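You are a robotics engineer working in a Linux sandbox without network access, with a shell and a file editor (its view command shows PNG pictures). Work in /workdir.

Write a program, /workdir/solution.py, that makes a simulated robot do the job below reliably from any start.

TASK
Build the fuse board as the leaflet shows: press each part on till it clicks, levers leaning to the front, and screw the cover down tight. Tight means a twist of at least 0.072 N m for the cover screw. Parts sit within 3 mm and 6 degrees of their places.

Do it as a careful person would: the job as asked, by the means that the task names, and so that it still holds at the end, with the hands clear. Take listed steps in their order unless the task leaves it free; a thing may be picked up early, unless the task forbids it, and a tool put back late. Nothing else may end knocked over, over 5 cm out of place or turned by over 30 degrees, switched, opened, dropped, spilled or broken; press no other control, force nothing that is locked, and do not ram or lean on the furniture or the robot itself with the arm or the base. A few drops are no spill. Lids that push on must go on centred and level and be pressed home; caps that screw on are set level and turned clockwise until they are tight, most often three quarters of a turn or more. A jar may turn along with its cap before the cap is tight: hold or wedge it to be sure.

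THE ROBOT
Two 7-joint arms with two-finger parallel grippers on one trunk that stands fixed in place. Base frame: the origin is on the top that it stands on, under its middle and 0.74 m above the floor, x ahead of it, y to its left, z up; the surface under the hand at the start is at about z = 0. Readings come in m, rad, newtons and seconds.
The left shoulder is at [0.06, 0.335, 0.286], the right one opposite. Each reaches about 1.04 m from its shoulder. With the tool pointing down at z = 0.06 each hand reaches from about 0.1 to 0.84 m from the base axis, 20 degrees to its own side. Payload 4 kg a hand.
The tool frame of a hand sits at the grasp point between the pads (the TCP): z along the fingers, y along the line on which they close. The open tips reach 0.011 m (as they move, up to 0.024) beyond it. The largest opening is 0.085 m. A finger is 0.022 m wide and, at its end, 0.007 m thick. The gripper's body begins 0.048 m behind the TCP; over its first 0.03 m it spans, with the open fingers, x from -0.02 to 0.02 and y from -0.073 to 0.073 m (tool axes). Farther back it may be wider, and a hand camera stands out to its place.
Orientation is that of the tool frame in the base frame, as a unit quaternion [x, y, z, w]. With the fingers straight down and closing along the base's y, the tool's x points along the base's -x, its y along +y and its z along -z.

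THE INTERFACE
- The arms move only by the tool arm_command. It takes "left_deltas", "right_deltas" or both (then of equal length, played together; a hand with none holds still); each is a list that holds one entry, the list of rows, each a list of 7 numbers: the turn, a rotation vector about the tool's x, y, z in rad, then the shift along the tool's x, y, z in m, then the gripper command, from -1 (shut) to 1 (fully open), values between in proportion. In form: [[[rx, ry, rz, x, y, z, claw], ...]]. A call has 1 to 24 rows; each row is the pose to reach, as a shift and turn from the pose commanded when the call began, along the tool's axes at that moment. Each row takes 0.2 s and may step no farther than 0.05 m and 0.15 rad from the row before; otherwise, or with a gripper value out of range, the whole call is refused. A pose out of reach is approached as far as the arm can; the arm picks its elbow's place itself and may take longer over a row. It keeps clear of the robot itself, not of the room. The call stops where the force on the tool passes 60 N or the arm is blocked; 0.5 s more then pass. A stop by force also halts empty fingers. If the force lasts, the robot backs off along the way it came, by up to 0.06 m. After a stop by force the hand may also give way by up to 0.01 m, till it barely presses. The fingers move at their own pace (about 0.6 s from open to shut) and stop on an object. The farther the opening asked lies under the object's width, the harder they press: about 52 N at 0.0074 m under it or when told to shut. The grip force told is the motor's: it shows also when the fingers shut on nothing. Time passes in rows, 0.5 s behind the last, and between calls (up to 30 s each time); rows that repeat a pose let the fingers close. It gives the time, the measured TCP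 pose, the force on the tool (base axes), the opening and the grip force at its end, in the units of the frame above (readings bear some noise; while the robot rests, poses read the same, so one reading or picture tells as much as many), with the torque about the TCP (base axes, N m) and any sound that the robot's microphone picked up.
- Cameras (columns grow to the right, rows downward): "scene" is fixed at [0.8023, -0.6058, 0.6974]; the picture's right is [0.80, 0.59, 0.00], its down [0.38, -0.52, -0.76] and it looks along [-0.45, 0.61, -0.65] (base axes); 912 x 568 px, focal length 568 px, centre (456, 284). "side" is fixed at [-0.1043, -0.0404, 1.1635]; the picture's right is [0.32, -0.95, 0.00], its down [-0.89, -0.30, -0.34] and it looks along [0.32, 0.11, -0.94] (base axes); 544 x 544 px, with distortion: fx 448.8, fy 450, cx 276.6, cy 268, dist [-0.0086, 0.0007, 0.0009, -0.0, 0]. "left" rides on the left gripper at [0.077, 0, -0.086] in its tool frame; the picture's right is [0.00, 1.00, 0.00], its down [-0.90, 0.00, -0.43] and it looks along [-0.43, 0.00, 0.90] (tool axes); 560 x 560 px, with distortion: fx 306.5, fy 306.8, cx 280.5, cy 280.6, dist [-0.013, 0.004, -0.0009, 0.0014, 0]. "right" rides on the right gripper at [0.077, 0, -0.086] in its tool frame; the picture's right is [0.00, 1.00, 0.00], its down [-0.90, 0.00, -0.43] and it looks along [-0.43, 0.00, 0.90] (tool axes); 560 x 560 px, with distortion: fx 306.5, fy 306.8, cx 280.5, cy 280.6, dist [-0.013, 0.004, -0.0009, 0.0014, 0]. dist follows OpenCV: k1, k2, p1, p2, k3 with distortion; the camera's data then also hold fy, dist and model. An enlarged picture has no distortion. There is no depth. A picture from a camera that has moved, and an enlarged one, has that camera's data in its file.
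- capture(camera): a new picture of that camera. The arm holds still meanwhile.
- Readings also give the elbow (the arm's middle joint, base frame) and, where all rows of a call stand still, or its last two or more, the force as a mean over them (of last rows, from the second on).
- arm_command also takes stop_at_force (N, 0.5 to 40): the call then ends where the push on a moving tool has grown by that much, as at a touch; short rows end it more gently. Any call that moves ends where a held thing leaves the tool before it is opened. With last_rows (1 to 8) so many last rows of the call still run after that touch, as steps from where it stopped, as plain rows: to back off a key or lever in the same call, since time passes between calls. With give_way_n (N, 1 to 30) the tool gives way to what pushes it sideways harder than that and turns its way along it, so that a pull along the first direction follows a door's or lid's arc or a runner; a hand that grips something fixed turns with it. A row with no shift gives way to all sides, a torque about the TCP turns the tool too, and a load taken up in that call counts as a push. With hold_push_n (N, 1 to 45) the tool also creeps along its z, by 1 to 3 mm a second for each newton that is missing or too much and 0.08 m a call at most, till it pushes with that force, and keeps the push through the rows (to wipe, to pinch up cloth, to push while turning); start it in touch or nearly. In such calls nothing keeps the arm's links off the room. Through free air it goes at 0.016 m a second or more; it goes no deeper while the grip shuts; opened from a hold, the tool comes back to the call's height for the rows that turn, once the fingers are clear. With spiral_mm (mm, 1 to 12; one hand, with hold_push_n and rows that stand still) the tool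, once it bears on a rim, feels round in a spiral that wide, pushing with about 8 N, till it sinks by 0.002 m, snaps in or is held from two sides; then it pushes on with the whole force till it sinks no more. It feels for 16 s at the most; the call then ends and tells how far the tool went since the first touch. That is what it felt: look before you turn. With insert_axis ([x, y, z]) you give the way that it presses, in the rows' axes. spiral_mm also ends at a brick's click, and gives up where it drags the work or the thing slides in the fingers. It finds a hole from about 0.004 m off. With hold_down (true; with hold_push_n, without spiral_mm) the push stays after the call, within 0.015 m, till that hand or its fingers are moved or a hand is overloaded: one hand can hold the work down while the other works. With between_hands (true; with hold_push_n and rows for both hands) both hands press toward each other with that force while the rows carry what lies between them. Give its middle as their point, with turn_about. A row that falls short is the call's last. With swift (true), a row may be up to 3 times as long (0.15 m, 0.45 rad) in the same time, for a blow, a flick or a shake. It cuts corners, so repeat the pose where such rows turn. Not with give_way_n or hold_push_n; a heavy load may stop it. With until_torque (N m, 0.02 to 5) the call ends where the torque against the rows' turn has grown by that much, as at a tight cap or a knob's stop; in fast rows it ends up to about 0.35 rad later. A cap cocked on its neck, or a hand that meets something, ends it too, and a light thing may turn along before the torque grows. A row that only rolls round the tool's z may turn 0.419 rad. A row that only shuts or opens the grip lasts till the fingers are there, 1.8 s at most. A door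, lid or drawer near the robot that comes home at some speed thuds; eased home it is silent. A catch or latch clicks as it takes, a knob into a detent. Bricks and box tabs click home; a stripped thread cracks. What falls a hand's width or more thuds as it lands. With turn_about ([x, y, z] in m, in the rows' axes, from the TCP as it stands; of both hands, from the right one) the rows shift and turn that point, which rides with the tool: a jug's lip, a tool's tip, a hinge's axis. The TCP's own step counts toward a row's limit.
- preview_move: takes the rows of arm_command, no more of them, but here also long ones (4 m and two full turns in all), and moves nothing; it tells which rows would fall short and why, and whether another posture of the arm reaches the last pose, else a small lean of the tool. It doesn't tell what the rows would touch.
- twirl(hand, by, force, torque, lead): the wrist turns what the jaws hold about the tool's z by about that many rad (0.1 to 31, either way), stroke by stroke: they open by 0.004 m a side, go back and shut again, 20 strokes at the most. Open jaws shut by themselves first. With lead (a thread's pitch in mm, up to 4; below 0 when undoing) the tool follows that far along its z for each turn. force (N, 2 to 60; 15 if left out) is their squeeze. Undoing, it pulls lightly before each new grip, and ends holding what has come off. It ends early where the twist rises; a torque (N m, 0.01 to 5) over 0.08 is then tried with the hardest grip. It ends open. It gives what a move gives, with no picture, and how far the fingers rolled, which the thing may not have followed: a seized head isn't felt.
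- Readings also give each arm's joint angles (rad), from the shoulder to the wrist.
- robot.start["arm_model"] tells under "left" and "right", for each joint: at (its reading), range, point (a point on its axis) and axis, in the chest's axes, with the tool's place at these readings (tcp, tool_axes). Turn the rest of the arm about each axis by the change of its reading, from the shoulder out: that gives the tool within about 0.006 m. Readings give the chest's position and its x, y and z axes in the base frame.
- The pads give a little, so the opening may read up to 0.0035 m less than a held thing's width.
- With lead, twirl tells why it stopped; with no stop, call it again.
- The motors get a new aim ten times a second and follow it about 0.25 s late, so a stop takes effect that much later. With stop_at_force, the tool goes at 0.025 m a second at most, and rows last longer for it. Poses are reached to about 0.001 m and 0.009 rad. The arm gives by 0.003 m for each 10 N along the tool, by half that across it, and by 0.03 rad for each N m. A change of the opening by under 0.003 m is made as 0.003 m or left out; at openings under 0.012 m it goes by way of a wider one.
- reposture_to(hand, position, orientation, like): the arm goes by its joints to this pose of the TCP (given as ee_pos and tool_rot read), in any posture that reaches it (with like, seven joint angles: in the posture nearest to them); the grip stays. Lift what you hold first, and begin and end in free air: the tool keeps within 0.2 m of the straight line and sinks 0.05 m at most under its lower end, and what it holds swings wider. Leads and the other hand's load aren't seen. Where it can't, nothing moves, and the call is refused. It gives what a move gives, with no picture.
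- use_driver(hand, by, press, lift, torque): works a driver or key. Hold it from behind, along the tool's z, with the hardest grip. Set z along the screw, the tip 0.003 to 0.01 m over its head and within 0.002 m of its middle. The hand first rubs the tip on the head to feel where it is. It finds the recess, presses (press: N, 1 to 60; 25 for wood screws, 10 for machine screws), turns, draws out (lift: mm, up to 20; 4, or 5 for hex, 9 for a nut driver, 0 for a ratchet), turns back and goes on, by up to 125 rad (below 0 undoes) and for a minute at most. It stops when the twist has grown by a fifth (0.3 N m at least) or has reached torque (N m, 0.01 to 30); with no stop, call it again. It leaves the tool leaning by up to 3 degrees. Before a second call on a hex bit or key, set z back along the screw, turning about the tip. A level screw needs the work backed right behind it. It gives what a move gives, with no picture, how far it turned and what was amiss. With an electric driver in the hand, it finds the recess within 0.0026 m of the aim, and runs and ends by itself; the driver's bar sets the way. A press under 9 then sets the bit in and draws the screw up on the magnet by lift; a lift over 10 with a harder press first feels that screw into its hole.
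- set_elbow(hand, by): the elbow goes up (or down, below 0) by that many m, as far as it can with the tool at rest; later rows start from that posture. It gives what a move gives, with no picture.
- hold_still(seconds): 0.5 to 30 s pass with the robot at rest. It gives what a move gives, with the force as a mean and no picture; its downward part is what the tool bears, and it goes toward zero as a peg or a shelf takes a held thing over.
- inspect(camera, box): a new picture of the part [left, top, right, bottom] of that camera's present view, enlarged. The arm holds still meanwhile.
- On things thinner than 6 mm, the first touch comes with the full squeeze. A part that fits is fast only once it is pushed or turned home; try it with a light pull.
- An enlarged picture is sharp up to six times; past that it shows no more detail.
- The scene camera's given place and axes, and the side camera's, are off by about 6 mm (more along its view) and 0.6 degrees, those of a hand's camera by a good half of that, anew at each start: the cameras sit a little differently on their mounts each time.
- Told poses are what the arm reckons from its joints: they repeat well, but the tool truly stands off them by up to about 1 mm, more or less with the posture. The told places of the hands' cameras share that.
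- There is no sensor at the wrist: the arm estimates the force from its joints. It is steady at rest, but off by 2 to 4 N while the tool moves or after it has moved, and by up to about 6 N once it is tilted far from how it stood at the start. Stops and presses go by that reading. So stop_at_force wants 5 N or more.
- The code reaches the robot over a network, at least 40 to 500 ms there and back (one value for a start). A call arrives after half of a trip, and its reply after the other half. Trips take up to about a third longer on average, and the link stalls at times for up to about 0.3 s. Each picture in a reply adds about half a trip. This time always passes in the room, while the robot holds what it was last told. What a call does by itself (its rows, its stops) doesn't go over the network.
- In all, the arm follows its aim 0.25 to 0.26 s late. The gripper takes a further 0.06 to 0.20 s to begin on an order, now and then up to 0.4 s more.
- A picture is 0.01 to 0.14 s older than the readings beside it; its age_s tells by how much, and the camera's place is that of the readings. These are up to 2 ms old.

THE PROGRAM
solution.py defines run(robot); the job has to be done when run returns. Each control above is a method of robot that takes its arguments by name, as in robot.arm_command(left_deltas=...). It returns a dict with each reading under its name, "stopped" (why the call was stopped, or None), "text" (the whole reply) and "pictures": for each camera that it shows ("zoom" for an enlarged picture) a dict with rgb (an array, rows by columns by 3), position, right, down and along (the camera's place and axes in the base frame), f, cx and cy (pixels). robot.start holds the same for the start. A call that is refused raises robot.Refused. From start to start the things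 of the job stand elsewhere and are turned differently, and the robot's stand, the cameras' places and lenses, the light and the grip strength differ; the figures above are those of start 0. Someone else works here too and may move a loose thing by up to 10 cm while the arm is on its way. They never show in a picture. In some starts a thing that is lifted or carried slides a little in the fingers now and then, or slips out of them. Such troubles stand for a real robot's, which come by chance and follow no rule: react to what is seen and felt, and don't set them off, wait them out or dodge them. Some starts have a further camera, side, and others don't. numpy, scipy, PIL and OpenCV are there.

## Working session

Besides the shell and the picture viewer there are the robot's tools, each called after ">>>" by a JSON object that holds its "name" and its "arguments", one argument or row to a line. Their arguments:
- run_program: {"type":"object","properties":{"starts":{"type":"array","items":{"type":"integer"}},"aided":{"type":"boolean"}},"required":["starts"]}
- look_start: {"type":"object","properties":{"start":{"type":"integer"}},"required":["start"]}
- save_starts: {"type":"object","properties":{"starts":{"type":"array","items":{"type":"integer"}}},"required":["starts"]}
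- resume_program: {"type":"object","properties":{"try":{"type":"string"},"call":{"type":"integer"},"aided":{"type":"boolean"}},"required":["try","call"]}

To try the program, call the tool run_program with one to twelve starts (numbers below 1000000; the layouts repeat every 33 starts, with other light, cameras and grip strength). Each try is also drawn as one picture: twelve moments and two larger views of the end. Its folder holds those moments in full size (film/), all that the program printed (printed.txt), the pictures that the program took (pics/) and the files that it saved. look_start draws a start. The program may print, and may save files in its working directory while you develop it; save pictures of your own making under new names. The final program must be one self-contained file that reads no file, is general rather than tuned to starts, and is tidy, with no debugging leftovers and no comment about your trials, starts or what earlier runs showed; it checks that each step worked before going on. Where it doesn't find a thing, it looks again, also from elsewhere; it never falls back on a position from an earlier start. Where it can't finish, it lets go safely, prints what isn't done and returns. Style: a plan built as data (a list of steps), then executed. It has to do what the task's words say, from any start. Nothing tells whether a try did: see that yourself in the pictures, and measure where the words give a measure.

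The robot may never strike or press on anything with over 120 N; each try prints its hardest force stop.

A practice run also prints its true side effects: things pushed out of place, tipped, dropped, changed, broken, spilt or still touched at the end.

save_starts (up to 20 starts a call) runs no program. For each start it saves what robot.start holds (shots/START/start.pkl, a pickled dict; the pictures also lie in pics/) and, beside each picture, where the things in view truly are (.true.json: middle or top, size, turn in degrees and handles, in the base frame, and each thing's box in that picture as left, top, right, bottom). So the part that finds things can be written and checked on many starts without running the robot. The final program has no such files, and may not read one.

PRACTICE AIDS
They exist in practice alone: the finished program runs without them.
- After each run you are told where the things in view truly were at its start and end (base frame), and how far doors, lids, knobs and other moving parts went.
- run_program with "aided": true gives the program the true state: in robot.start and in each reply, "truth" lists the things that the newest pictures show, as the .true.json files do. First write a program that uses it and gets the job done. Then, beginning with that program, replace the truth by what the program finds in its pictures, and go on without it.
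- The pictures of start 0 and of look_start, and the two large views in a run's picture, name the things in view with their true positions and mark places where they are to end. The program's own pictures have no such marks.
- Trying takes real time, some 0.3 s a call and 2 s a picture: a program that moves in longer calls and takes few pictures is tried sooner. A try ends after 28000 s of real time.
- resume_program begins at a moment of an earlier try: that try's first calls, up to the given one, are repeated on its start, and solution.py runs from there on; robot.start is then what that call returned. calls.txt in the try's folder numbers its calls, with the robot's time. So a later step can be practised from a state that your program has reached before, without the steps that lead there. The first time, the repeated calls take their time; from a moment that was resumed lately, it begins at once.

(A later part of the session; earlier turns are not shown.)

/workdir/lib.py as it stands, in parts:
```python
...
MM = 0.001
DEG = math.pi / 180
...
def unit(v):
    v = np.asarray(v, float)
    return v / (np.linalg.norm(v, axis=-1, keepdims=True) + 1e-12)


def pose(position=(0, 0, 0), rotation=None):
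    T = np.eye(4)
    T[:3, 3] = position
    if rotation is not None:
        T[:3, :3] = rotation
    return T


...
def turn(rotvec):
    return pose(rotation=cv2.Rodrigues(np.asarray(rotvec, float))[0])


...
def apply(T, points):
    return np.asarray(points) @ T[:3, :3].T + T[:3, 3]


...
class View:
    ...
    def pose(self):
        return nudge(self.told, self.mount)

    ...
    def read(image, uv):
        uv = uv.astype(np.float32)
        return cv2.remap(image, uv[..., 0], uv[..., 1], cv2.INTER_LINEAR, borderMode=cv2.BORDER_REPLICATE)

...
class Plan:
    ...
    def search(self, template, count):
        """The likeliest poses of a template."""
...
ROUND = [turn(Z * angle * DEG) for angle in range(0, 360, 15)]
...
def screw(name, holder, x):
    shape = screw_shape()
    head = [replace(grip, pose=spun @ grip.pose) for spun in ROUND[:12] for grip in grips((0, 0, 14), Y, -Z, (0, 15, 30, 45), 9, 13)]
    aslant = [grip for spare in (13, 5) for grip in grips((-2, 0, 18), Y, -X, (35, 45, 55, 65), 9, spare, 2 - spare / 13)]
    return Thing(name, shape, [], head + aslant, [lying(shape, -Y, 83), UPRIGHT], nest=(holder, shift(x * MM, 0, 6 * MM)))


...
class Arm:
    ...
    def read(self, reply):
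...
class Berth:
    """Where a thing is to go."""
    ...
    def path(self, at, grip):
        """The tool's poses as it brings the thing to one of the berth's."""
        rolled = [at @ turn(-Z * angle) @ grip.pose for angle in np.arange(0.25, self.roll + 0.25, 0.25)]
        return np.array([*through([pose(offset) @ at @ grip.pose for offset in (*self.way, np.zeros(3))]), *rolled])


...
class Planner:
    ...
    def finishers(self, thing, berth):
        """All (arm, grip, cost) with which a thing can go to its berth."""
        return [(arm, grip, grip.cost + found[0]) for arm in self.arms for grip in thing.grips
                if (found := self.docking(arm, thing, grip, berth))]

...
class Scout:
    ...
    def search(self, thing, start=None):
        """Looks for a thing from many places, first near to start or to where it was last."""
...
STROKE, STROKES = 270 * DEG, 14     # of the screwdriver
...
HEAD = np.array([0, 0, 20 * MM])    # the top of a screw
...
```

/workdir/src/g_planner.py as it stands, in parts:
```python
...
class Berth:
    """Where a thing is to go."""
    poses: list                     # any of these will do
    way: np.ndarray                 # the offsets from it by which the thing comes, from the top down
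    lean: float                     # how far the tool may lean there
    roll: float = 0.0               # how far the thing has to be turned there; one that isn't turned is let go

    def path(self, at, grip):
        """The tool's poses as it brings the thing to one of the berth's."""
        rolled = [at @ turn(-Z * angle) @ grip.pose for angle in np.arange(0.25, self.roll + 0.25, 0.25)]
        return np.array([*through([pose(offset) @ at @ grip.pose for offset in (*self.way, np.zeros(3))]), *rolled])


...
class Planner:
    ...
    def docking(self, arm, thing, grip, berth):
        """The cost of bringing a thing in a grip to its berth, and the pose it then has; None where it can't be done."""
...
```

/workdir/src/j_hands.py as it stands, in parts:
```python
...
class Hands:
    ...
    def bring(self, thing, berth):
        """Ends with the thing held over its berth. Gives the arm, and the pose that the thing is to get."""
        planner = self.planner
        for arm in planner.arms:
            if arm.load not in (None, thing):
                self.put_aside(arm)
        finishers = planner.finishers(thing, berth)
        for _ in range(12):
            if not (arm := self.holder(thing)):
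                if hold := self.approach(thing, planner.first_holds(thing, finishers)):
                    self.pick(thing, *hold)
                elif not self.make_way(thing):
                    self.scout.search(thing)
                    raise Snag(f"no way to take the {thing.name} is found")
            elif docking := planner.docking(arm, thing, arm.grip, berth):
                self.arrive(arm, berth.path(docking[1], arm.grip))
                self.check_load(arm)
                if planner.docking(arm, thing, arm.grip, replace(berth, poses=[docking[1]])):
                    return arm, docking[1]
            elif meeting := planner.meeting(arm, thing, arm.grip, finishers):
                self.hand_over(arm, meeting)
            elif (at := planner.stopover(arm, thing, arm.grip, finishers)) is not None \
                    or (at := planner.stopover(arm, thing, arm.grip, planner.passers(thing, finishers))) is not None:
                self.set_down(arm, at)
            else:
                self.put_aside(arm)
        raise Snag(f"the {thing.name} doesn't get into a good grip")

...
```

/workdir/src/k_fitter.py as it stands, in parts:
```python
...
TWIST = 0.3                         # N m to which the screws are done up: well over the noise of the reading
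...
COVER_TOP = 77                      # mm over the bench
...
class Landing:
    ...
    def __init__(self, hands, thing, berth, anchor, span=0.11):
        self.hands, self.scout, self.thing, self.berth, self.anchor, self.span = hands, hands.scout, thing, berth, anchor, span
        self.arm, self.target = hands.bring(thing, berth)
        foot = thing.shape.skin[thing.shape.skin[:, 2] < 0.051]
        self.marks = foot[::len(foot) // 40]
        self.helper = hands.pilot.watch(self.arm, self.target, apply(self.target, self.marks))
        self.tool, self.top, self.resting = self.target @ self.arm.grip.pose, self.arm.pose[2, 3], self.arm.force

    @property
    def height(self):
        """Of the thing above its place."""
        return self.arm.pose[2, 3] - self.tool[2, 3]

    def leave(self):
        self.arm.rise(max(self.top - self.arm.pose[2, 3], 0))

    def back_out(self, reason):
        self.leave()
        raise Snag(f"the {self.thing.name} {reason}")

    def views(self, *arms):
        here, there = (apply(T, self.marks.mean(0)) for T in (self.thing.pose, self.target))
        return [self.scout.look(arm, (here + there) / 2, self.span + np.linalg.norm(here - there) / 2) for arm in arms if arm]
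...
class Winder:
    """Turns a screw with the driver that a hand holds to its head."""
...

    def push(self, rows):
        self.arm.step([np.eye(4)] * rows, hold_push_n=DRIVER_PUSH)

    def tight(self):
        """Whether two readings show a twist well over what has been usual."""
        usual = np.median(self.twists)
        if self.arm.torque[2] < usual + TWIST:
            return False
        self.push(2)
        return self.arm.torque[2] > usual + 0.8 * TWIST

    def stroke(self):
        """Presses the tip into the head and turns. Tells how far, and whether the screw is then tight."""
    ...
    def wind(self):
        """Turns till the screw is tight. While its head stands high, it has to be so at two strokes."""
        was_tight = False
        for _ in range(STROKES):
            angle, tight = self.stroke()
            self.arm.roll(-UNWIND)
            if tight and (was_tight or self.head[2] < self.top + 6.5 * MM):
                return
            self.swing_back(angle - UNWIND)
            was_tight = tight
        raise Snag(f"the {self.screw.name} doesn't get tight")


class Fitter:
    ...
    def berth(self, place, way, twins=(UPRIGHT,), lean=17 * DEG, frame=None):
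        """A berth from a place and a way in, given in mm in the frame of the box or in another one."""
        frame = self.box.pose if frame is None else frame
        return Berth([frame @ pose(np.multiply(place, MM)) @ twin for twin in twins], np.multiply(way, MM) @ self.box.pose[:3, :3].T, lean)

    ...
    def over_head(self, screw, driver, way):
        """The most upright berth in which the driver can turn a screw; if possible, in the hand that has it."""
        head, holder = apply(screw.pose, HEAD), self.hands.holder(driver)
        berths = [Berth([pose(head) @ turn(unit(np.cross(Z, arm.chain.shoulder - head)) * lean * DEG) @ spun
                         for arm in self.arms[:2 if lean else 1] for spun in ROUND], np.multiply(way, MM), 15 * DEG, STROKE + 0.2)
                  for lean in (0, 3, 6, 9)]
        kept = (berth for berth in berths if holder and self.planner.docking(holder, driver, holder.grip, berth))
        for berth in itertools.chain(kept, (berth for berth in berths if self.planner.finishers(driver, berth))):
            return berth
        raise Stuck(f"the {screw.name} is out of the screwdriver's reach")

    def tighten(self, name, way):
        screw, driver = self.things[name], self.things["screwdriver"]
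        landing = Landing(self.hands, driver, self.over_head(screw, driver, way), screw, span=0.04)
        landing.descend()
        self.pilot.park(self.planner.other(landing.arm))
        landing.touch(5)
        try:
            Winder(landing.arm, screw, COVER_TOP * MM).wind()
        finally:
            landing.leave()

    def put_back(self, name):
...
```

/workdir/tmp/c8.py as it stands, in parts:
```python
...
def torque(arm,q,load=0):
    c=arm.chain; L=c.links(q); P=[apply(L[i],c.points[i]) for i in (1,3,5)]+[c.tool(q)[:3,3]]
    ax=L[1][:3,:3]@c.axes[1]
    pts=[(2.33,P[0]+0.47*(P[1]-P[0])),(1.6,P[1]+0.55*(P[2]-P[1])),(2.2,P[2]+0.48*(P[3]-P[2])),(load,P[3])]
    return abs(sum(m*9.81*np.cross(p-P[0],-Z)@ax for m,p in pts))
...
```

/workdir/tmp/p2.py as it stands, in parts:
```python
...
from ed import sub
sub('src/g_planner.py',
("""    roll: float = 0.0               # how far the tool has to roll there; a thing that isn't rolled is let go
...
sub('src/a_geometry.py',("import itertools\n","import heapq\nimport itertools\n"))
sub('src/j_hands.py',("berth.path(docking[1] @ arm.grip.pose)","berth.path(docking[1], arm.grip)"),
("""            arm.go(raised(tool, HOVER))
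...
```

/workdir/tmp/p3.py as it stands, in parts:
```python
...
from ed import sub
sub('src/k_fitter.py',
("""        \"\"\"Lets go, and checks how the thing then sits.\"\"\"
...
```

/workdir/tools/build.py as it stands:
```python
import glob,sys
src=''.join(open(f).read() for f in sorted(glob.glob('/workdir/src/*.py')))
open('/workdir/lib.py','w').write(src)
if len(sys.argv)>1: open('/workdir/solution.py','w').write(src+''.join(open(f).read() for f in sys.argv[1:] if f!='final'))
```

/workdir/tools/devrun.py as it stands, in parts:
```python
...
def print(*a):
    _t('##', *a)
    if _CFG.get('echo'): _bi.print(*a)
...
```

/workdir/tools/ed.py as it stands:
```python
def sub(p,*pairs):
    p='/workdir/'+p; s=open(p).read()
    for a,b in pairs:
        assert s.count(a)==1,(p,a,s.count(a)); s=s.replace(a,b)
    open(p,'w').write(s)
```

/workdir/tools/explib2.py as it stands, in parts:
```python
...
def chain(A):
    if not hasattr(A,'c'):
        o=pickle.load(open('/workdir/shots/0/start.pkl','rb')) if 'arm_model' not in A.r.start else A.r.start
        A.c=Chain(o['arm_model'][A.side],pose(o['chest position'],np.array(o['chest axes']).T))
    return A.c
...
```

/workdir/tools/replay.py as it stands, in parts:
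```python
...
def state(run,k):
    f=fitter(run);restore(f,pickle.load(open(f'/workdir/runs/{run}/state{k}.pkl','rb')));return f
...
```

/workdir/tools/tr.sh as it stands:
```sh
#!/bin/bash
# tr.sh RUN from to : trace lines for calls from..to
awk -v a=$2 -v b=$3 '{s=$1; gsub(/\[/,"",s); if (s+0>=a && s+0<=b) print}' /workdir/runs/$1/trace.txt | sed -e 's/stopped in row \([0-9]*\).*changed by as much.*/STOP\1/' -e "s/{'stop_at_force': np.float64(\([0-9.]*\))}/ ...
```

```bash
cd /workdir && cat > tmp/d23.py <<'E'
import sys; sys.path.insert(0,'/workdir/tools')
from replay import *
for run in ('049_start16','049_start55','049_start1','049_start103'):
  for k,name in ((16,'left screw'),(17,'right screw')):
    f=state(run,k); P=f.planner; screw=f.things[name]; driver=f.things['screwdriver']
    head=apply(screw.pose,HEAD); out=[]
    for lean in (-3,0,1.5,3,6,9):
        b=Berth([pose(head) @ turn(unit(np.cross(Z, arm.chain.shoulder - head)) * lean * DEG) @ spun for arm in f.arms for spun in ROUND], np.multiply([(0, 0, 28), (0, 0, 9)], MM), 15 * DEG, STROKE + 0.2)
        out.append((lean,sorted({(a.side[0],round(c,1)) for a,g,c in P.finishers(driver,b)})))
    print(run,name,head*1000,[(l,[f'{a}{c}' for a,c in o]) for l,o in out])
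E
python tmp/d23.py; W=170 tools/tr.sh 049_start26 700 900 | grep "stroke\|landed\|touched\|gauge\|##" | head -60
```

```text
049_start16 left screw [707.8  -15.77  84.  ] [(-3, []), (0, []), (1.5, []), (3, []), (6, []), (9, ['l0.6', 'r0.4'])]
049_start16 right screw [461.8  -15.29  84.  ] [(-3, ['l0.0', 'r0.0']), (0, ['l0.0', 'r0.0']), (1.5, ['l0.0', 'r0.0']), (3, ['l0.0', 'r0.0']), (6, ['l0.0', 'r0.0']), (9, ['l0.1', 'r0.1'])]
049_start55 left screw [708.16 -15.92  84.  ] [(-3, []), (0, []), (1.5, []), (3, []), (6, []), (9, ['l0.6', 'r0.4'])]
049_start55 right screw [462.16 -15.61  84.  ] [(-3, ['l0.0', 'r0.0']), (0, ['l0.0', 'r0.0']), (1.5, ['l0.0', 'r0.0']), (3, ['l0.0', 'r0.0']), (6, ['l0.0', 'r0.0']), (9, ['l0.1', 'r0.1'])]
049_start1 left screw [315.79 208.08  84.  ] [(-3, ['l0.0', 'r0.1']), (0, ['l0.0', 'r0.1']), (1.5, ['l0.0', 'r0.1']), (3, ['l0.0', 'r0.1']), (6, ['l0.0', 'r0.1']), (9, ['l0.1', 'r0.1'])]
049_start1 right screw [316.25 -37.92  84.  ] [(-3, ['l0.0', 'r0.0']), (0, ['l0.0', 'r0.0']), (1.5, ['l0.0', 'r0.0']), (3, ['l0.0', 'r0.0']), (6, ['l0.0', 'r0.0']), (9, ['l0.1', 'r0.1'])]
049_start103 left screw [315.55 307.97  84.  ] [(-3, ['l0.0']), (0, ['l0.0']), (1.5, ['l0.0']), (3, ['l0.0']), (6, ['l0.1', 'r0.3']), (9, ['l0.1', 'r0.2'])]
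049_start103 right screw [315.74  61.97  84.  ] [(-3, ['l0.0', 'r0.0']), (0, ['l0.0', 'r0.0']), (1.5, ['l0.0', 'r0.0']), (3, ['l0.0', 'r0.0']), (6, ['l0.0', 'r0.0']), (9, ['l0.1', 'r0.1'])]
[704 1465s] gauge 0.78 [1.4 -0.6 25.4] [-0.1 -0.5 -0. ] anch [0.6 1.2 0.2] [0.1 -0.4 -0.2] true [2. 2.5 23.7]
[709 1470s] gauge 0.71 [-0.4 -0.1 7.3] [0. -0.2 -0.5] anch [-0.4 0.3 0. ] [0.1 -0.7 -0.1] true [2. 2.5 6.7]
[713 1485s] touched 1.6
[714 1487s] landed [1. 1. 1.4]
[723 1502s] stroke 270 False seats 9 tip [1.5 -0.6 0.9] head 7.0 recess [0.9 -0.1]
[731 1519s] landed [1.2 0. 1. ]
[740 1534s] stroke 270 False seats 18 tip [2.5 -1.7 0.6] head 7.0 recess [0.8 -0.4]
[749 1552s] landed [1.7 0.5 0.6]
[758 1568s] stroke 270 False seats 27 tip [3.2 -1.4 0.3] head 7.0 recess [0.8 -0.4]
[767 1586s] landed [1.6 -0.4 0.5]
[776 1601s] stroke 270 False seats 36 tip [2.3 -0.1 0.3] head 7.0 recess [1. -0.4]
[783 1616s] landed [-0.5 -1.2 -2.5]
[792 1632s] stroke 270 False seats 45 tip [-0.2 -0.4 -2.9] head 6.8 recess [0.6 -0.6]
[799 1647s] landed [-0.9 -0.4 -3. ]
[808 1662s] stroke 270 False seats 54 tip [-0.9 -0.6 -3. ] head 6.0 recess [0.3 -0.7]
[815 1678s] landed [-1.5 -0.2 -2.8]
[824 1693s] stroke 270 False seats 63 tip [-0.9 -0.7 -3. ] head 5.5 recess [-0. -0.7]
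[833 1711s] landed [-1.5 -0.6 -3.1]
[842 1726s] stroke 270 False seats 72 tip [-0.1 -0.4 -3. ] head 4.6 recess [-0.2 -0.7]
[851 1744s] landed [-1. -1.2 -2.8]
[860 1759s] stroke 270 False seats 81 tip [-0.8 -0.8 -2.9] head 4.3 recess [-0.4 -0.7]
[869 1777s] landed [-1.7 -0.5 -3.1]
[878 1792s] stroke 270 False seats 90 tip [-0.5 -0.8 -3. ] head 3.5 recess [-0.5 -0.7]
[887 1810s] landed [-1.5 -0.9 -3.1]
[897 1826s] stroke 270 True seats 99 tip [-0.9 -1. -2.9] head 2.9 recess [-0.6 -0.7]
[898 1828s] ## wound 99 max 0.61
[899 1829s] ## STEP 17 tighten the right screw
```

```bash
cd /workdir && cat > tmp/d24.py <<'E'
import glob,re,sys
for f in sorted(glob.glob('/workdir/runs/04[5-9]_*/trace.txt')+glob.glob('/workdir/runs/05*/trace.txt')):
    T=open(f).read()
    for seg in re.split(r'## STEP ',T)[1:]:
        if seg[:2] not in('16','17'): continue
        t=re.findall(r'  touched (\S+)',seg); L=re.findall(r'landed \[(.*?)\]',seg); S=re.findall(r'tip \[(.*?)\] head (\S+) recess \[(.*?)\]',seg)
        if not S: continue
        print(f.split('/')[-2][:11],seg[:2],'t',*t,'land0',' '.join(L[0].split()),'| z',' '.join(s[0].split()[2] for s in S[:5]),'| n',len(S),'rec',' '.join(S[-1][2].split()),'head',S[-1][1])
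E
python tmp/d24.py
```

```text
046_start22 16 t land0 -0.6 1.5 -2. | z -2.8 -3. -3. -3. -2.9 | n 9 rec -0.8 1.1 head 3.1
046_start22 17 t land0 0.1 3.5 1. | z 0.2 -1.1 -2.9 -3. -3.4 | n 6 rec -0.7 2.6 head 2.0
046_start3 16 t land0 1.2 -1. -0.4 | z -0.8 -2.5 -3. -3. -3. | n 9 rec 0.6 -0.6 head 3.6
046_start3 17 t land0 -0.6 -0.5 0.7 | z 0.1 -1.5 -2.2 -2.8 -3. | n 9 rec -0.9 -0.5 head 4.3
046_start5 16 t land0 -0.2 0.2 -1.9 | z -2.7 -3. -2.9 -3. -3. | n 9 rec -1.4 -0.2 head 2.0
046_start5 17 t land0 0.4 0. -0.3 | z -1.1 -2.7 -3. -3. -3. | n 9 rec -1.6 -0.3 head 3.1
046_start7 16 t land0 -0.3 0.5 0.2 | z -0.3 -1. -2.4 -2.9 -3. | n 9 rec -0.3 1.1 head 4.2
046_start7 17 t land0 0.1 0.9 -0.6 | z -1.3 -2. -2.6 -2.8 -3. | n 9 rec 0.4 1.1 head 4.1
047_start11 16 t land0 -0.4 -0.4 0.3 | z -0. -0.8 -2.3 -3. -3. | n 9 rec -0.8 -0.5 head 4.1
047_start11 17 t land0 -0.8 0.1 0.5 | z -1.3 -1.8 -2.5 -3. -3. | n 9 rec -0.6 0.4 head 4.3
047_start12 16 t land0 0.2 -0.1 -1.8 | z -3. -3. -2.8 -3. -2.9 | n 9 rec -0.6 0.6 head 2.0
047_start12 17 t land0 -0.3 0.3 -1. | z -1.8 -2.3 -2.9 -3. -3. | n 9 rec -0.2 0.4 head 3.7
047_start15 16 t land0 0.7 -0.2 -1.1 | z -3. -3. -3. -3. -3. | n 9 rec -0. 0.1 head 2.6
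047_start15 17 t land0 0.6 -0.9 -2.3 | z -3. -3. -3. -3. -3. | n 9 rec 0.3 -0.5 head 2.8
047_start17 16 t land0 1.4 -0. 10.9 | z -2.4 -3. -3. -3. -3. | n 8 rec -0.2 -0.6 head 3.3
047_start17 17 t land0 -0.2 -0.8 1.4 | z -0.2 -1. -1.5 -2.7 -3. | n 9 rec 0.4 -0.3 head 2.7
047_start19 16 t land0 0.4 -0. -0.9 | z -2.5 -3. -3. -3. -3. | n 9 rec -0.2 0.1 head 3.0
047_start19 17 t land0 -0.1 -0.3 0.9 | z -1. -1.7 -2.3 -3. -3. | n 9 rec -0.1 -0. head 4.4
047_start20 16 t land0 0.4 0.4 1. | z -0.6 -1.3 -1.8 -2.6 -3. | n 9 rec 0.1 0.1 head 4.8
047_start20 17 t land0 0.3 -0.7 -0.2 | z -2. -2.3 -3. -2.7 -3. | n 9 rec 0.3 -0.4 head 3.6
047_start21 16 t land0 -0. 0.3 -1.3 | z -1.8 -2.3 -3. -3. -3. | n 9 rec -0.1 -0.3 head 2.5
047_start21 17 t land0 0.3 -0.4 1.1 | z -0.6 -1.3 -1.8 -2.5 -3. | n 9 rec 0.1 -0.4 head 5.0
047_start23 16 t land0 -0.6 1. -0.4 | z -2. -2.6 -3. -3. -2.9 | n 9 rec -0.1 0.3 head 2.0
047_start23 17 t land0 0.6 -0.1 -0.5 | z -2.4 -3. -3. -3. -3. | n 9 rec 0.6 -0.2 head 2.9
048_start24 16 t -2.3 land0 0.1 0.1 -2.2 | z -2.7 -3. -3. -3. -3. | n 9 rec -0.2 -0.1 head 2.0
048_start24 17 t -1.5 land0 0.1 -1. -1.3 | z -2.7 -2.9 -3. -2.9 -3. | n 9 rec 0. 0.1 head 2.7
048_start25 16 t 0.8 land0 -0.4 -0.6 1. | z -0.9 -1.4 -2.1 -2.7 -3. | n 9 rec -0.6 -0.6 head 4.6
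048_start25 17 t -0.4 land0 -0.2 -0.7 -0.4 | z -1. -1.7 -2.2 -2.9 -3. | n 9 rec 0. -0.1 head 4.4
048_start27 16 t 0.7 land0 0.4 -0.3 0.7 | z 0.7 0. -1.6 -2.3 -2.9 | n 10 rec 0.5 0.6 head 4.4
048_start27 17 t 0.2 land0 0.6 -0.7 0.6 | z -1.2 -1.7 -2.4 -3. -3. | n 9 rec 0.6 -0.1 head 4.4
048_start28 16 t 0.3 land0 -0.4 0.2 0.1 | z -1.6 -2.2 -2.7 -3. -3. | n 9 rec -0.6 -0. head 4.0
048_start28 17 t 1.3 land0 -0.6 0.6 1. | z -0.8 -1.5 -2.1 -2.5 -3. | n 9 rec -0.4 0.7 head 4.7
048_start29 16 t 1.1 land0 0.5 0.2 1.3 | z -0.6 -1.1 -1.8 -2.3 -3. | n 9 rec 0.1 0.2 head 4.9
048_start29 17 t 0.4 land0 0.4 -0.2 0.3 | z -1.4 -1.9 -2.7 -3. -3. | n 9 rec 0.5 0.1 head 4.2
048_start30 16 t 0.1 land0 0. 0.2 -0.1 | z -1.9 -2.3 -2.9 -2.4 -3. | n 9 rec 0.1 0.2 head 2.0
048_start30 17 t 0.8 land0 0.1 0.2 0.8 | z -0.8 -3. -3. -3. -2.9 | n 9 rec -0.2 0.4 head 2.0
048_start31 16 t 0.8 land0 0.1 -0.1 0.9 | z 0.2 -1.3 -2. -2.8 -3. | n 9 rec -0.5 -0. head 4.6
048_start31 17 t -0.4 land0 0.5 -0.3 -0.6 | z -1.4 -2.2 -2.5 -3. -3. | n 9 rec 0.3 0.2 head 4.2
048_start32 16 t 0.9 land0 -0.1 -0.7 0.6 | z 0.4 -1.4 -1.7 -2.6 -2.9 | n 9 rec 0. -0.8 head 4.7
048_start32 17 t 0.9 land0 -0.1 -0.1 1. | z 0.5 -0.9 -1.9 -2.2 -2.9 | n 9 rec -0.2 -0.4 head 4.9
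049_start1 16 t -1.4 land0 0.7 -1. -1.5 | z -2.1 -3. -3. -3. -3. | n 9 rec 0.3 -0.3 head 2.3
049_start1 17 t -3.2 land0 -0.2 -0.7 -3. | z -3. -3. -2.9 -2.9 -3. | n 9 rec -0.2 -0.5 head 2.0
049_start10 16 t -1.5 land0 0.2 0.1 -1.5 | z -3. -3. -3. -3. -3. | n 9 rec -0.6 0.5 head 2.3
049_start10 17 t 0.3 land0 0.2 0.5 -0.4 | z -0.9 -1.5 -1.9 -2.8 -3. | n 10 rec -0.2 0.9 head 4.1
049_start16 16 t 1.2 land0 0.2 0.2 1.2 | z -0.4 -1. -1.9 -2.3 -3. | n 9 rec 0. 0.4 head 5.3
049_start16 17 t 4.6 land0 -0.2 -0.2 3.2 | z 2.7 2.3 1.7 1.1 0.4 | n 10 rec -0. -0. head 7.0
049_start18 16 t -0.9 land0 0.5 0.7 -0.8 | z -2.3 -2.9 -3. -3. -3. | n 9 rec 0.9 0.8 head 2.0
049_start18 17 t -2.1 land0 0.4 -0.6 -2. | z -3. -2.9 -2.8 -2.9 -3.2 | n 9 rec 0.7 -0.9 head 2.0
049_start26 16 t 1.6 land0 1. 1. 1.4 | z 0.9 0.6 0.3 0.3 -2.9 | n 11 rec -0.6 -0.7 head 2.9
049_start26 17 t 0.2 land0 -0.7 -0.7 0.1 | z -1.7 -2.2 -2.7 -3. -3. | n 9 rec -0.6 0. head 3.9
049_start27 16 t 0.9 land0 0.4 0.3 1.2 | z -0.6 -1.3 -1.9 -2.3 -3. | n 9 rec 0.4 0. head 4.8
049_start27 17 t -1.2 land0 0.3 0.1 -1.3 | z -3. -3. -3. -3. -4.9 | n 9 rec 0.7 -1.1 head 2.0
049_start55 16 t -0.7 land0 0. -0.6 -0.6 | z -1.1 -2.7 -2.9 -3. -2.8 | n 9 rec -0.9 -0.5 head 3.1
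049_start55 17 t -1.5 land0 0.7 -0.4 -1.5 | z -2.1 -3. -3. -3. -2.8 | n 9 rec -0.7 -0.8 head 2.0
049_start8 16 t -1.1 land0 -0.3 -0.3 -1. | z -1.7 -2. -3. -3. -2.9 | n 9 rec -0.7 -0.6 head 2.9
049_start8 17 t -1.6 land0 0.7 -0.6 -1.8 | z -2.9 -3. -2.9 -3. -3. | n 9 rec -0.5 -0.5 head 2.2
049_start9 16 t -1.9 land0 -0.2 -0.1 -1.8 | z -2.3 -3. -3. -2.8 -2.7 | n 9 rec -0.3 0.1 head 2.1
049_start9 17 t -0.3 land0 0. 0.3 -0.3 | z -0.7 -2.2 -3. -3. -3. | n 9 rec 0.1 0.1 head 3.8
```

```bash
cd /workdir && python - <<'E'
import sys; sys.path.insert(0,'tools')
from ed import sub
sub('src/g_planner.py',
("""    roll: float = 0.0               # how far the thing has to be turned there; one that isn't turned is let go
""","""    roll: float = 0.0               # how far the thing has to be turned there; one that isn't turned is let go
    spares: list = ()               # poses to fall back on where the thing doesn't sit in the hand quite as planned
"""))
sub('src/j_hands.py',
("""            elif docking := planner.docking(arm, thing, arm.grip, berth):
""","""            elif docking := planner.docking(arm, thing, arm.grip, berth) or planner.docking(arm, thing, arm.grip, replace(berth, poses=berth.spares)):
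"""))
sub('src/k_fitter.py',
("""        berths = [Berth([pose(head) @ turn(unit(np.cross(Z, arm.chain.shoulder - head)) * lean * DEG) @ spun
                         for arm in self.arms[:2 if lean else 1] for spun in ROUND], np.multiply(way, MM), 15 * DEG, STROKE + 0.2)
                  for lean in (0, 3, 6, 9)]
""","""        leaning = [[pose(head) @ turn(unit(np.cross(Z, arm.chain.shoulder - head)) * lean * DEG) @ spun
                    for arm in self.arms[:2 if lean else 1] for spun in ROUND] for lean in (0, 3, 6, 9, 11.5)]
        berths = [Berth(poses, np.multiply(way, MM), 17 * DEG, STROKE + 0.2, spares) for poses, spares in itertools.pairwise(leaning)]
"""))
E
python - <<'E'
import glob,re
for f in sorted(glob.glob('/workdir/runs/04[3-9]_*/trace.txt')):
    L=open(f).read().split('\n'); step=''
    for i,l in enumerate(L):
        if '## STEP' in l: step=l.split('STEP')[1]
        if ' mv ' in l and 'left the tool' in l:
            p=re.search(r'\[\s*(-?[\d.]+)\s+(-?[\d.]+)\s+(-?[\d.]+)\s*\] F',l)
            k=next(j for j in range(i,0,-1) if ' mv 2 ' in L[j] and 'g 0.' not in L[j] and j<i and 'g 0.' in L[j-1]) 
            p0=re.search(r'\[\s*(-?[\d.]+)\s+(-?[\d.]+)\s+(-?[\d.]+)\s*\] F',L[k])
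            t=lambda s:int(re.match(r'\[\d+ (\d+)s',s)[1])
            print(f.split('/')[-2],step,'| dt',t(l)-t(L[k]),'d',[round(float(p[j])-float(p0[j])) for j in (1,2,3)])
E
```

```text
046_start8  3 press on the isolator | dt 2 d [0, 0, 50]
047_start17  8 press on the grey breaker | dt 4 d [12, 8, 130]
047_start18  13 put on the cover | dt 2 d [1, 1, 61]
047_start21  5 press on the earth leakage trip | dt 1 d [0, 0, 54]
047_start23  1 press on the green bar | dt 2 d [288, 497, 510]
048_start24  3 press on the isolator | dt 4 d [10, -8, 130]
048_start30  10 press on the green breaker | dt 1 d [-1, 0, 48]
048_start30  12 press on the busbar | dt 2 d [0, 0, 61]
048_start32  1 press on the green bar | dt 1 d [0, 0, 61]
049_start27  5 press on the earth leakage trip | dt 8 d [-58, -9, 60]
049_start8  2 press on the blue bar | dt 4 d [-19, -4, 125]
049_start8  4 press on the surge module | dt 1 d [0, 0, 46]
```

```bash
cd /workdir && python tools/build.py final && python - <<'E'
import ast,re,collections
s=open('solution.py').read(); T=ast.parse(s)
names=[]
for n in ast.walk(T):
    if isinstance(n,(ast.FunctionDef,ast.ClassDef)): names.append(n.name)
for n in T.body:
    if isinstance(n,ast.Assign):
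        for t in n.targets: names+=[x.id for x in ast.walk(t) if isinstance(x,ast.Name)]
    if isinstance(n,(ast.Import,ast.ImportFrom)): names+=[(a.asname or a.name).split('.')[0] for a in n.names]
use=collections.Counter([n.id for n in ast.walk(T) if isinstance(n,ast.Name) and isinstance(n.ctx,ast.Load)]+[n.attr for n in ast.walk(T) if isinstance(n,ast.Attribute) and isinstance(n.ctx,ast.Load)])
print('unused',[n for n in names if not use[n]])
print('attrs stored never loaded',{n.attr for n in ast.walk(T) if isinstance(n,ast.Attribute) and isinstance(n.ctx,ast.Store) and not use[n.attr]})
for f in ast.walk(T):
    if isinstance(f,ast.FunctionDef):
        ld={n.id for n in ast.walk(f) if isinstance(n,ast.Name) and isinstance(n.ctx,ast.Load)}
        st={n.id for n in ast.walk(f) if isinstance(n,ast.Name) and isinstance(n.ctx,ast.Store)}|{a.arg for a in f.args.args}
        if (u:=st-ld-{'_','self'}): print(f.name,u)
print(len(s.split('\n')),max(map(len,s.split('\n'))),sum(len(l)>140 for l in s.split('\n')))
print(re.findall(r'.*(?:print|open\(|truth|start \d|run \d).*',s))
E
sed -n 1,130p solution.py
```

```text
unused ['__init__', '__init__', '__init__', '__init__', '__init__', '__init__', '__init__', '__init__', '__init__', '__init__', '__init__', '__init__', '__init__']
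attrs stored never loaded set()
2299 161 19
['            print(f"  {snag}")', '        print(label)', '            print(f"Stopped: {reason}. Not done: {\'; \'.join(step[0] for step in plan[index:])}.")', '    print("The fuse board is built.")']
import heapq
import itertools
import math
from contextlib import suppress
from dataclasses import dataclass, field, replace
from functools import cache, cached_property, partial

import cv2
import numpy as np
from scipy.optimize import least_squares
from scipy.spatial import ConvexHull
from scipy.spatial.transform import Rotation

MM = 0.001
DEG = math.pi / 180
X, Y, Z = np.eye(3)


# ---------------------------------------------------------------- poses (4 x 4 matrices)

def unit(v):
    v = np.asarray(v, float)
    return v / (np.linalg.norm(v, axis=-1, keepdims=True) + 1e-12)


def pose(position=(0, 0, 0), rotation=None):
    T = np.eye(4)
    T[:3, 3] = position
    if rotation is not None:
        T[:3, :3] = rotation
    return T


def shift(x=0.0, y=0.0, z=0.0):
    return pose((x, y, z))


def turn(rotvec):
    return pose(rotation=cv2.Rodrigues(np.asarray(rotvec, float))[0])


def inv(T):
    return pose(-T[:3, :3].T @ T[:3, 3], T[:3, :3].T)


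def apply(T, points):
    return np.asarray(points) @ T[:3, :3].T + T[:3, 3]


def rotvec(T):
    return Rotation.from_matrix(T[:3, :3]).as_rotvec()


def nudge(T, step):
    """T shifted by step[:3] and turned by step[3:], along its own axes."""
    return T @ pose(step[:3]) @ turn(step[3:])


def gap(A, B):
    """The distance and the angle between two poses."""
    D = inv(A) @ B
    return np.linalg.norm(D[:3, 3]), np.linalg.norm(rotvec(D))


def between(A, B, share):
    return pose(A[:3, 3] + share * (B[:3, 3] - A[:3, 3]), (A @ turn(share * rotvec(inv(A) @ B)))[:3, :3])


def line(A, B, step, twist=0.1):
    """Evenly spaced poses from A to B, without A."""
    count = max(1, math.ceil(max(np.divide(gap(A, B), (step, twist))) - 1e-6))
    return np.array([between(A, B, (i + 1) / count) for i in range(count)])


def raised(T, height):
    return shift(z=height) @ T


def yaw_of(T):
    return math.atan2(T[1, 0], T[0, 0])


def grid(*axes):
    return np.stack(np.meshgrid(*axes, indexing="ij"), -1).reshape(-1, len(axes))


# ---------------------------------------------------------------- shapes made of convex solids

def block(colour, xs, ys, zs):
    return colour, grid(xs, ys, zs) * MM


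def hull(colour, *solids):
    return colour, np.vstack([points for _, points in solids])


def prism(colour, xs, profile):
    return colour, np.array([(x, y, z) for x in xs for y, z in profile]) * MM


def rod(colour, x, y, radii, zs, sides=16):
    """A round solid about z with one radius, or with one for each height."""
    angles = (np.arange(sides) + 0.5) * 2 * math.pi / sides
    rings = zip(np.broadcast_to(radii, len(zs)), zs)
    return colour, np.array([(x + r * math.cos(a), y + r * math.sin(a), z) for r, z in rings for a in angles]) * MM


def both(half, middle=0.0):
    return middle - half, middle + half


class Shape:
    """A rigid thing as coloured convex solids: it can be hit with rays, sampled and kept clear of."""

    def __init__(self, solids):
        self.vertices = np.vstack([points for _, points in solids])
        planes, owners, edges, base = [], [], [], 0
        for index, (_, points) in enumerate(solids):
            shell = ConvexHull(points)
            _, first, face = np.unique(np.round(shell.equations, 5) + 0.0, axis=0, return_index=True, return_inverse=True)
            planes.append(shell.equations[first])
            owners += [index] * len(first)
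            for a, (corners, neighbours) in enumerate(zip(shell.simplices, shell.neighbors)):
                edges += [np.delete(corners, k) + base for k, b in enumerate(neighbours) if face[a] < face[b]]
            base += len(points)
        self.planes, self.edges = np.vstack(planes), np.array(edges)
        self.owner = np.array(owners)
        self.starts = np.searchsorted(self.owner, np.arange(len(solids)))
        self.colours = np.array([solids[i][0] for i in owners] + ["none"])
        self.low, self.high = self.vertices.min(0), self.vertices.max(0)
```

```bash
cd /workdir && sed -n 130,210p src/a_geometry.py; cat src/c_shapes.py src/c_shapes_robot.py
```

```text
        self.low, self.high = self.vertices.min(0), self.vertices.max(0)
        self.middle = (self.low + self.high) / 2
        self.radius = np.linalg.norm(self.vertices - self.middle, axis=1).max()

    def distance(self, points):
        """A lower bound for how far each point is from the shape; below zero inside it."""
        heights = points.astype(np.float32) @ self.planes[:, :3].T.astype(np.float32) + self.planes[:, 3].astype(np.float32)
        return np.maximum.reduceat(heights, self.starts, axis=1).min(1)

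    def beyond(self, points):
        """How far each point lies outside the shape's bounding box."""
        return (np.abs(points - self.middle) - (self.high - self.low) / 2).max(-1)

    @cached_property
    def envelope(self):
        """The shape with its hollows filled."""
        return Shape([("", self.vertices[ConvexHull(self.vertices).vertices])])

    @cached_property
    def skin(self):
        """The corners, and points along the edges."""
        a, b = self.vertices[self.edges].transpose(1, 0, 2)
        counts = np.sqrt(np.linalg.norm(b - a, axis=1) / MM).astype(int)
        inner = [np.linspace(p, q, count + 1)[1:-1] for p, q, count in zip(a, b, counts) if count > 1]
        return np.vstack([self.vertices, *inner])

    def clearance(self, poses, bodies, limit):
        """For each of the shape's poses, how far it is from the nearest of the bodies; limit where that is farther."""
        gaps = np.full(len(poses), limit)
        for other, T in bodies:
            local = np.linalg.inv(T) @ poses
            near = np.flatnonzero(other.beyond(local[:, :3, :3] @ self.middle + local[:, :3, 3]) < self.radius + limit)
            if len(near):
                R, p = local[near, :3, :3], local[near, None, :3, 3]
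                for shape, points in ((other, self.skin @ R.transpose(0, 2, 1) + p), (self, (other.vertices - p) @ R)):
                    if (close := shape.beyond(points) < limit).any():
                        np.minimum.at(gaps, near[close.nonzero()[0]], shape.distance(points[close]))
        return gaps

    def lowest(self, poses):
        """The height of the shape's lowest point at each of the poses."""
        return (poses[..., 2, :3] @ self.vertices.T).min(-1) + poses[..., 2, 3]

    def cast(self, eye, targets):
        """First hits of the rays from eye through targets: depth (1 at the target) and face (-1 for a miss)."""
        depths, faces = np.full(len(targets), np.inf), np.full(len(targets), -1)
        near = np.linalg.norm(np.cross(unit(targets - eye), self.middle - eye), axis=1) < self.radius
        if near.any():
            rate = ((targets[near] - eye) @ self.planes[:, :3].T).astype(np.float32)
            rate[np.abs(rate) < 1e-9] = 1e-9
            t = -(self.planes[:, :3] @ eye + self.planes[:, 3]).astype(np.float32) / rate
            entries = np.where(rate < 0, t, -np.inf)
            enter = np.maximum.reduceat(entries, self.starts, axis=1)
            leave = np.minimum.reduceat(np.where(rate > 0, t, np.inf), self.starts, axis=1)
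            enter[(enter > leave) | (enter < 0)] = np.inf
            depths[near] = enter.min(1)
            faces[near] = np.where(self.owner == enter.argmin(1)[:, None], entries, -np.inf).argmax(1)
        return depths, np.where(np.isfinite(depths), faces, -1)

    def edge_points(self, spacing):
        """Points along all edges, and the direction of the edge at each."""
        a, b = self.vertices[self.edges].transpose(1, 0, 2)
        length = np.linalg.norm(b - a, axis=1)
        count = np.where(length < 0.8 * MM, 0, np.ceil(length / spacing)).astype(int)
        edge = np.repeat(np.arange(len(count)), count)
        share = (np.arange(len(edge)) - np.repeat(np.cumsum(count) - count, count) + 0.5) / count[edge]
        return a[edge] + share[:, None] * (b - a)[edge], unit(b - a)[edge], (length / np.maximum(count, 1))[edge] / spacing

    def outline(self, eye, spacing):
        """The edge points that show from eye, their directions, and how much of an edge each one stands for."""
        points, along, weight = self.edge_points(spacing)
        reach = np.linalg.norm(points - eye, axis=1)
        aside = unit(np.cross(points - eye, along)) * 0.1 * MM
        (near, one), (far, two) = self.cast(eye, points + aside), self.cast(eye, points - aside)
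        seen = ((1 - np.maximum(near, far)) * reach < 0.5 * MM) & ((np.minimum(near, far) - 1) * reach < 3 * MM)
        bend = np.einsum("ij,ij->i", self.planes[one, :3], self.planes[two, :3])
        step = np.abs(np.minimum(near, 9) - np.minimum(far, 9)) * reach > 3 * MM
        seen &= step | (bend < 0.7) | (self.colours[one] != self.colours[two])
        return points[seen], along[seen], weight[seen]


# ---------------------------------------------------------------- the shapes of the things, in mm

PITCH = 18
RAIL_Y = -10
SCREW_X = 123
HOLDER_X = 22
TRAY_X, TRAY_Y = 58, 66
SLOTS = {"dark": (-90, 1), "green": (-72, 1), "yellow": (-54, 1), "grey": (-36, 1), "blue": (-18, 1),
         "purple": (0, 1), "black": (27, 2), "orange": (54, 1), "red": (81, 2)}


def box_shape():
    """The open box: x to the right, y to the back, the origin on the bench between the two screw posts."""
    solids = [block("grey", both(140), both(95), (0, 5)), block("", both(105), both(17.4, RAIL_Y), (14, 15))]
    for k, tray in ((-1, "green"), (1, "blue")):
        x = k * TRAY_X
        solids += [block("", both(140), (k * 95, k * 92), (0, 46.3)), block("", (k * 140, k * 137), both(95), (0, 46.3)),
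                   hull("dark", block("", (k * 100, k * 107), both(17.4, RAIL_Y), (5, 29)),
                        block("", (k * 101.3, k * 107), both(17.4, RAIL_Y), (5, 31))),
                   block("dark", both(47.7, x), both(11.7, TRAY_Y), (0, 30.5)),
                   block("", both(7, k * SCREW_X), both(7), (0, 56)),
                   rod("brass", k * SCREW_X, 0, 7, (56, 74), 12), rod("", k * SCREW_X, 0, 3.3, (60, 74.05), 8)]
        for j in (-1, 1):
            solids += [block(tray, both(47.7, x), (TRAY_Y + j * 11.7, TRAY_Y + j * 9), (30.5, 36.3)),
                       block(tray, (x + j * 47.7, x + j * 45), both(11.7, TRAY_Y), (30.5, 36.3)),
                       hull("", block("", (k * 140, k * 128), (j * 95, j * 83), (0, 70.5)),
                            block("", (k * 137, k * 131), (j * 92, j * 86), (0, 74)))]
    solids += [block("dark", both(4.8, x), both(5.8, -62), (0, 51.5)) for x in (-67, 13)]
    solids += [block(colour, both(width * PITCH / 2 - 0.7, x), (33, 51), (0, 5.1)) for colour, (x, width) in SLOTS.items()]
    solids += [block("line", both(0.5, (i - 5.5) * PITCH), (-85, 33), (0, 5.05)) for i in range(12)]
    return Shape(solids)


def module_shape(colour):
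    """A module that stands on its feet, its lever leaning to -y."""
    width = SLOTS[colour][1]
    half, body = width * PITCH / 2 - 0.2, "dark" if colour == "dark" else "white"
    solids = [block(body, both(half), both(41), (6, 50)), block(body, both(half), both(22.5), (6, 72))]
    for k in (-1, 1):
        solids.append(hull(body, block("", both(half), (k * 17.8, k * 41), (3, 7)),
                           block("", both(half - 1.2), (k * 20.4, k * 39.9), (0, 3))))
    for x in (np.arange(width) - (width - 1) / 2) * PITCH:
        solids += [rod("hole", x, -31, 3.9, (40, 50.05), 8), rod("steel", x, 32, 3.1, (40, 50.3), 8)]
    if colour == "orange":
        solids.append(block(colour, both(half - 1.1), (-20.7, 10.9), (70, 74.3)))
    elif colour != "dark":
        solids += [block(colour, both(half - 0.9), (-21.6, 11 if colour != "black" else 1), (70, 72.2)),
                   prism(colour, both(half - 2), [(-12, 72), (1, 72), (-17, 82), (-12, 82)])]
    return Shape(solids)


def bar_shape(colour):
    return Shape([hull(colour, block("", both(44), both(8), (1.2, 16)), block("", both(42.8), both(6.8), (0, 1))),
                  block("brass", both(41), both(4.6), (5, 24)), *(rod("steel", x, 0, 3.1, (20, 24.7), 8) for x in range(-35, 36, 10))])


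def busbar_shape():
    solids = [block("cream", both(54), (-14.7, -5), (0, 19))]
    for x in (np.arange(6) - 2.5) * PITCH:
        solids += [block("copper", both(3.5, x), (-6, 14.5), (7.5, 9)), rod("copper", x, 11, 2.3, (0, 8), 6)]
    return Shape(solids)


def cover_shape():
    solids = [block("", both(99.4), (-74, -40), (35, 37.1)),
              ("yellow", np.array([(x, y, z) for x, y in ((-17.7, 42), (17.7, 42), (0, 73)) for z in (35, 37.1)]) * MM)]
    for k in (-1, 1):
        solids += [block("white", both(144.5), (k * 99.5, RAIL_Y + k * 26), (34, 37)),
                   block("white", (k * 144.5, k * 102.5), both(99.5), (34, 37)),
                   block("white", (k * 144.5, k * 141.5), both(99.5), (0, 37)),
                   block("white", both(144.5), (k * 99.5, k * 96.5), (0, 37)),
                   block("", both(103.6), (RAIL_Y + k * 24.9, RAIL_Y + k * 27.8), (37, 50)),
                   block("", (k * 103.6, k * 101.3), both(27.8, RAIL_Y), (37, 50)),
                   rod("hole", k * SCREW_X, 0, 3.4, (35, 37.05), 12)]
    return Shape(solids)


def screw_shape():
    return Shape([rod("metal", 0, 0, 2.45, (0, 16), 12), rod("metal", 0, 0, (4.4, 4.4, 3.5), (15.5, 18.2, 20), 16)])


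def disc_shape(radius):
    return Shape([rod("", 0, 0, radius, (-0.1, 0), 16)])


def holder_shape(screws=()):
    """The wooden block in which the screws wait, with their heads as marks."""
    return Shape([block("timber", both(40), both(18), (0, 15)), *(rod("steel", x, 0, 4.5, (23, 26), 8) for x in screws)])


def driver_shape():
    """The screwdriver, from its tip up along z."""
    handle = [rod("green", 0, 0, (8.5, 12.9, 12.9), (102, 105.5, 127), 20), rod("dark", 0, 0, (12.9, 16.2, 16.7), (127, 146, 188), 20),
              rod("green", 0, 0, (16.7, 16.1, 13, 7), (188, 197.5, 202.5, 204.5), 20)]
    return Shape([rod("hole", 0, 0, (0.6, 2.9, 2.9), (0, 3, 13.5), 8), rod("steel", 0, 0, 3, (13.5, 103), 12),
                  *((colour, points * (0.95, 1, 1)) for colour, points in handle)])


def leaflet_shape():
    """The leaning card with its lower edge on the x axis."""
    return Shape([prism("paper", both(210), [(0, 0), (1, 0), (153, 265), (154, 265)])])


def leaflet_bulk():
    """The card together with the stand behind it."""
    return Shape([prism("", both(212), [(-2, 0), (195, 0), (151, 267), (195, 267)])])


# ---------------------------------------------------------------- the robot's own shape, in mm

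CAMERA = np.array([0.077, 0, -0.086])
FULL_OPENING = 85


def fingertip(opening):
    """How far the fingertips reach beyond the tool's origin at an opening."""
    return math.sqrt(57.5 ** 2 - (opening / 2 - 5.7) ** 2) - 33


@cache
def gripper_shape(opening):
    tip, half = fingertip(opening), opening / 2
    solids = [block("", both(20), both(37), (-85, -48)), rod("", 0, 0, 39, (-150, -80), 8),
              block("", (-58, -30), both(22), (-118, -83)), block("", (30, 96), both(22), (-116, -88)),
              block("", (0, 86), both(46), (-182, -142))]
    for k in (-1, 1):
        solids += [hull("", block("", both(11), (k * half, k * (half + 7)), (tip - 37.5, tip - 2)),
                        block("", both(9), (k * half, k * (half + 7)), (tip - 2, tip))),
                   hull("", block("", both(7.5), (k * (half + 6), k * (half + 13.5)), (tip - 9, tip - 6)),
                        block("", both(7.5), (k * (half + 6), k * (half + 15.5)), (tip - 40, tip - 38))),
                   hull("", block("", both(15), (k * (half + 6), k * (half + 36)), (tip - 50, tip - 38)),
                        block("", both(16), (k * 30, k * (62 + 11 * opening / FULL_OPENING)), (-80, -64))),
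                   hull("", block("", both(19.5), (k * (half + 2), k * (half + 22)), (tip - 52, tip - 40)),
                        block("", both(19.5), (k * 8, k * 25), (-70, -60)))]
    return Shape(solids)


def mast_shapes():
    """The camera mast that stands between the arms."""
    return [Shape([rod("", 0, 0, (53, 53, 45), (0, 45, 85), 12)]),
            Shape([block("", (-110, 66), both(31), (70, 112)), hull("", rod("", -25, 0, 24, (100,), 8), rod("", -190, 0, 24, (1100,), 8))])]


def link_shapes(chain, padding):
    """The foot, upper arm, forearm and wrist of an arm that stands upright."""
    x, y, heights = *chain.points[3, :2] / MM, chain.points[:, 2] / MM
    spans = ((52, 0, heights[1] + 48), (56, heights[1] + 48, heights[3] + 48), (52, heights[3] - 48, heights[5] + 38),
             (44, heights[5] - 38, heights[6]))
    return [Shape([rod("", x, y, radius + padding, (low, high), 8)]) for radius, low, high in spans]
```

```bash
cd /workdir && python - <<'E'
import sys; sys.path.insert(0,'tools')
from ed import sub
sub('src/a_geometry.py',
('import heapq\n','''"""Builds the fuse board.

The hands' cameras find the things by fitting their shapes to the pictures. A planner picks grips and routes that touch
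nothing, and each part is guided to its place against the box. The job is the list of steps in make_plan; a step that
hits a snag is taken up again from how things then stand.
"""

import heapq
'''))
sub('src/k_fitter.py',
('''    def push(self, rows):
''','''    @property
    def twist(self):
        """On the tool, over what has been usual."""
        return self.arm.torque[2] - np.median(self.twists)

    def push(self, rows):
'''),
('''        """Whether two readings show a twist well over what has been usual."""
        usual = np.median(self.twists)
        if self.arm.torque[2] < usual + TWIST:
            return False
        self.push(2)
        return self.arm.torque[2] > usual + 0.8 * TWIST
''','''        """Whether two readings show enough of a twist."""
        if self.twist < TWIST:
            return False
        self.push(2)
        return self.twist > 0.8 * TWIST
'''),
('''        """Turns till the screw is tight. While its head stands high, it has to be so at two strokes."""
''','''        """Turns till the screw is tight, and gives the twist. While its head stands high, it has to be so at two strokes."""
'''),
('''            angle, tight = self.stroke()
''','''            (angle, tight), twist = self.stroke(), self.twist
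'''),
('''                return
            self.swing_back''','''                return twist
            self.swing_back'''),
('''            Winder(landing.arm, screw, COVER_TOP * MM).wind()
        finally:
            landing.leave()
''','''            twist = Winder(landing.arm, screw, COVER_TOP * MM).wind()
        finally:
            landing.leave()
        print(f"  tight at {twist:.2f} N m")
'''))
E
grep -n '.\{141,\}' src/*.py
```

```text
src/d_vision.py:129:    fits = [fit(shape, nudge(frame, step) @ inv(frame) @ guess, views, nudge(frame, step), spread, (3 * MM, 1.5 * MM, MM), bodies) for step in starts]
src/d_vision_search.py:9:          "dark": (0.02, -0.02, -2, -0.15), "black": (0.02, -0.02, -3, -0.05), "cream": (0.12, -0.28, 0.25, 2), "timber": (0.19, -0.32, 0, 0.5),
src/d_vision_search.py:131:            scores.append(colour / len(template.spots) + 1.5 * total(template.rim, np.round((template.slant + yaw) * 8 / math.pi).astype(int) % 8, T))
src/d_vision_search.py:159:    means = {colour: np.concatenate(values).mean() + 0.03 for colour in template.spots if (values := [t[colour] for t in tones if colour in t])}
src/e_things.py:118:    return Thing("screwdriver", driver_shape(), [shift(z=11.5 * MM) @ turn(-Y * 86 * DEG) @ shift(z=-102 * MM)], across + behind, part=False)
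src/g_planner.py:205:        free = (poses[k] for _, k in self.ranked(arm, poses @ grip.pose, costs) if thing.shape.clearance(poses[k:k + 1], bodies, 0.025)[0] >= 0.025)
src/g_planner.py:238:        return all(gripper_shape(moving.ready).clearance(advance(moving.pose), [(gripper_shape(still.width), still.pose)], room).min() >= room
src/g_planner.py:299:        ends = (chain.settle(postures[k], goal) for k in np.argsort(costs + 0.04 * ((postures - arm.q) ** 2).sum(1)) if np.isfinite(costs[k]))
src/g_planner.py:327:            return math.inf if np.any(rooms < np.minimum(wanted, wanted / 2).clip(max=6 * MM)) else 3 * (np.minimum(wanted, ROOMY) - rooms).max().clip(0) / ROOMY
src/i_scout.py:51:                                other is thing and np.all(np.less(gap(guess, seen.pose), (2 * template.cell, 0.12))) for _, seen, other in sightings):
src/i_scout.py:128:        leaflet, *others = sorted((thing for thing in planner.things if thing is not self.box and thing.rests), key=lambda thing: -thing.shape.radius)
src/i_scout.py:168:            start = np.median([each.middle for each in ([thing] if thing.pose is not None else self.planner.things) if each.pose is not None], axis=0)
src/i_scout.py:173:        if any(self.spy(thing, place) for place in [start * (1, 1, 0) + 0.02 * Z, *places[np.argsort(np.linalg.norm(places - start, axis=1))]]):
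src/j_hands.py:137:        tool = best_fit(thing.shape, thing.pose, [self.scout.look(taker)], frame, np.repeat([1.5 * MM, 0.01], 3), starts, ()).pose @ grip.pose
src/j_hands.py:189:            elif docking := planner.docking(arm, thing, arm.grip, berth) or planner.docking(arm, thing, arm.grip, replace(berth, poses=berth.spares)):
src/k_fitter.py:103:        seen = best_fit(thing.shape, thing.pose, self.views(self.arm, self.helper), pose(thing.middle), PLACE_SPREAD, steps(z=(0, 4, 8)), ())
src/k_fitter.py:146:            if arm.roll(STROKE / 9, hold_push_n=DRIVER_PUSH) or not arm.grips(arm.grip) or np.linalg.norm(self.tip[:2] - self.start[:2, 3]) > 4.5 * MM:
src/z_plan.py:14:    return [Thing("box", box_shape(), [UPRIGHT], loose=False), holder, screw("left screw", holder, -HOLDER_X), screw("right screw", holder, HOLDER_X),
src/z_plan.py:22:    plan += [(f"press on the {name}", Fitter.press_on, dict(name=name, place=(x, TRAY_Y, 30.5), way=[(0, 0, 60), (0, 0, 10)], twins=[UPRIGHT, HALF_TURN]))
```

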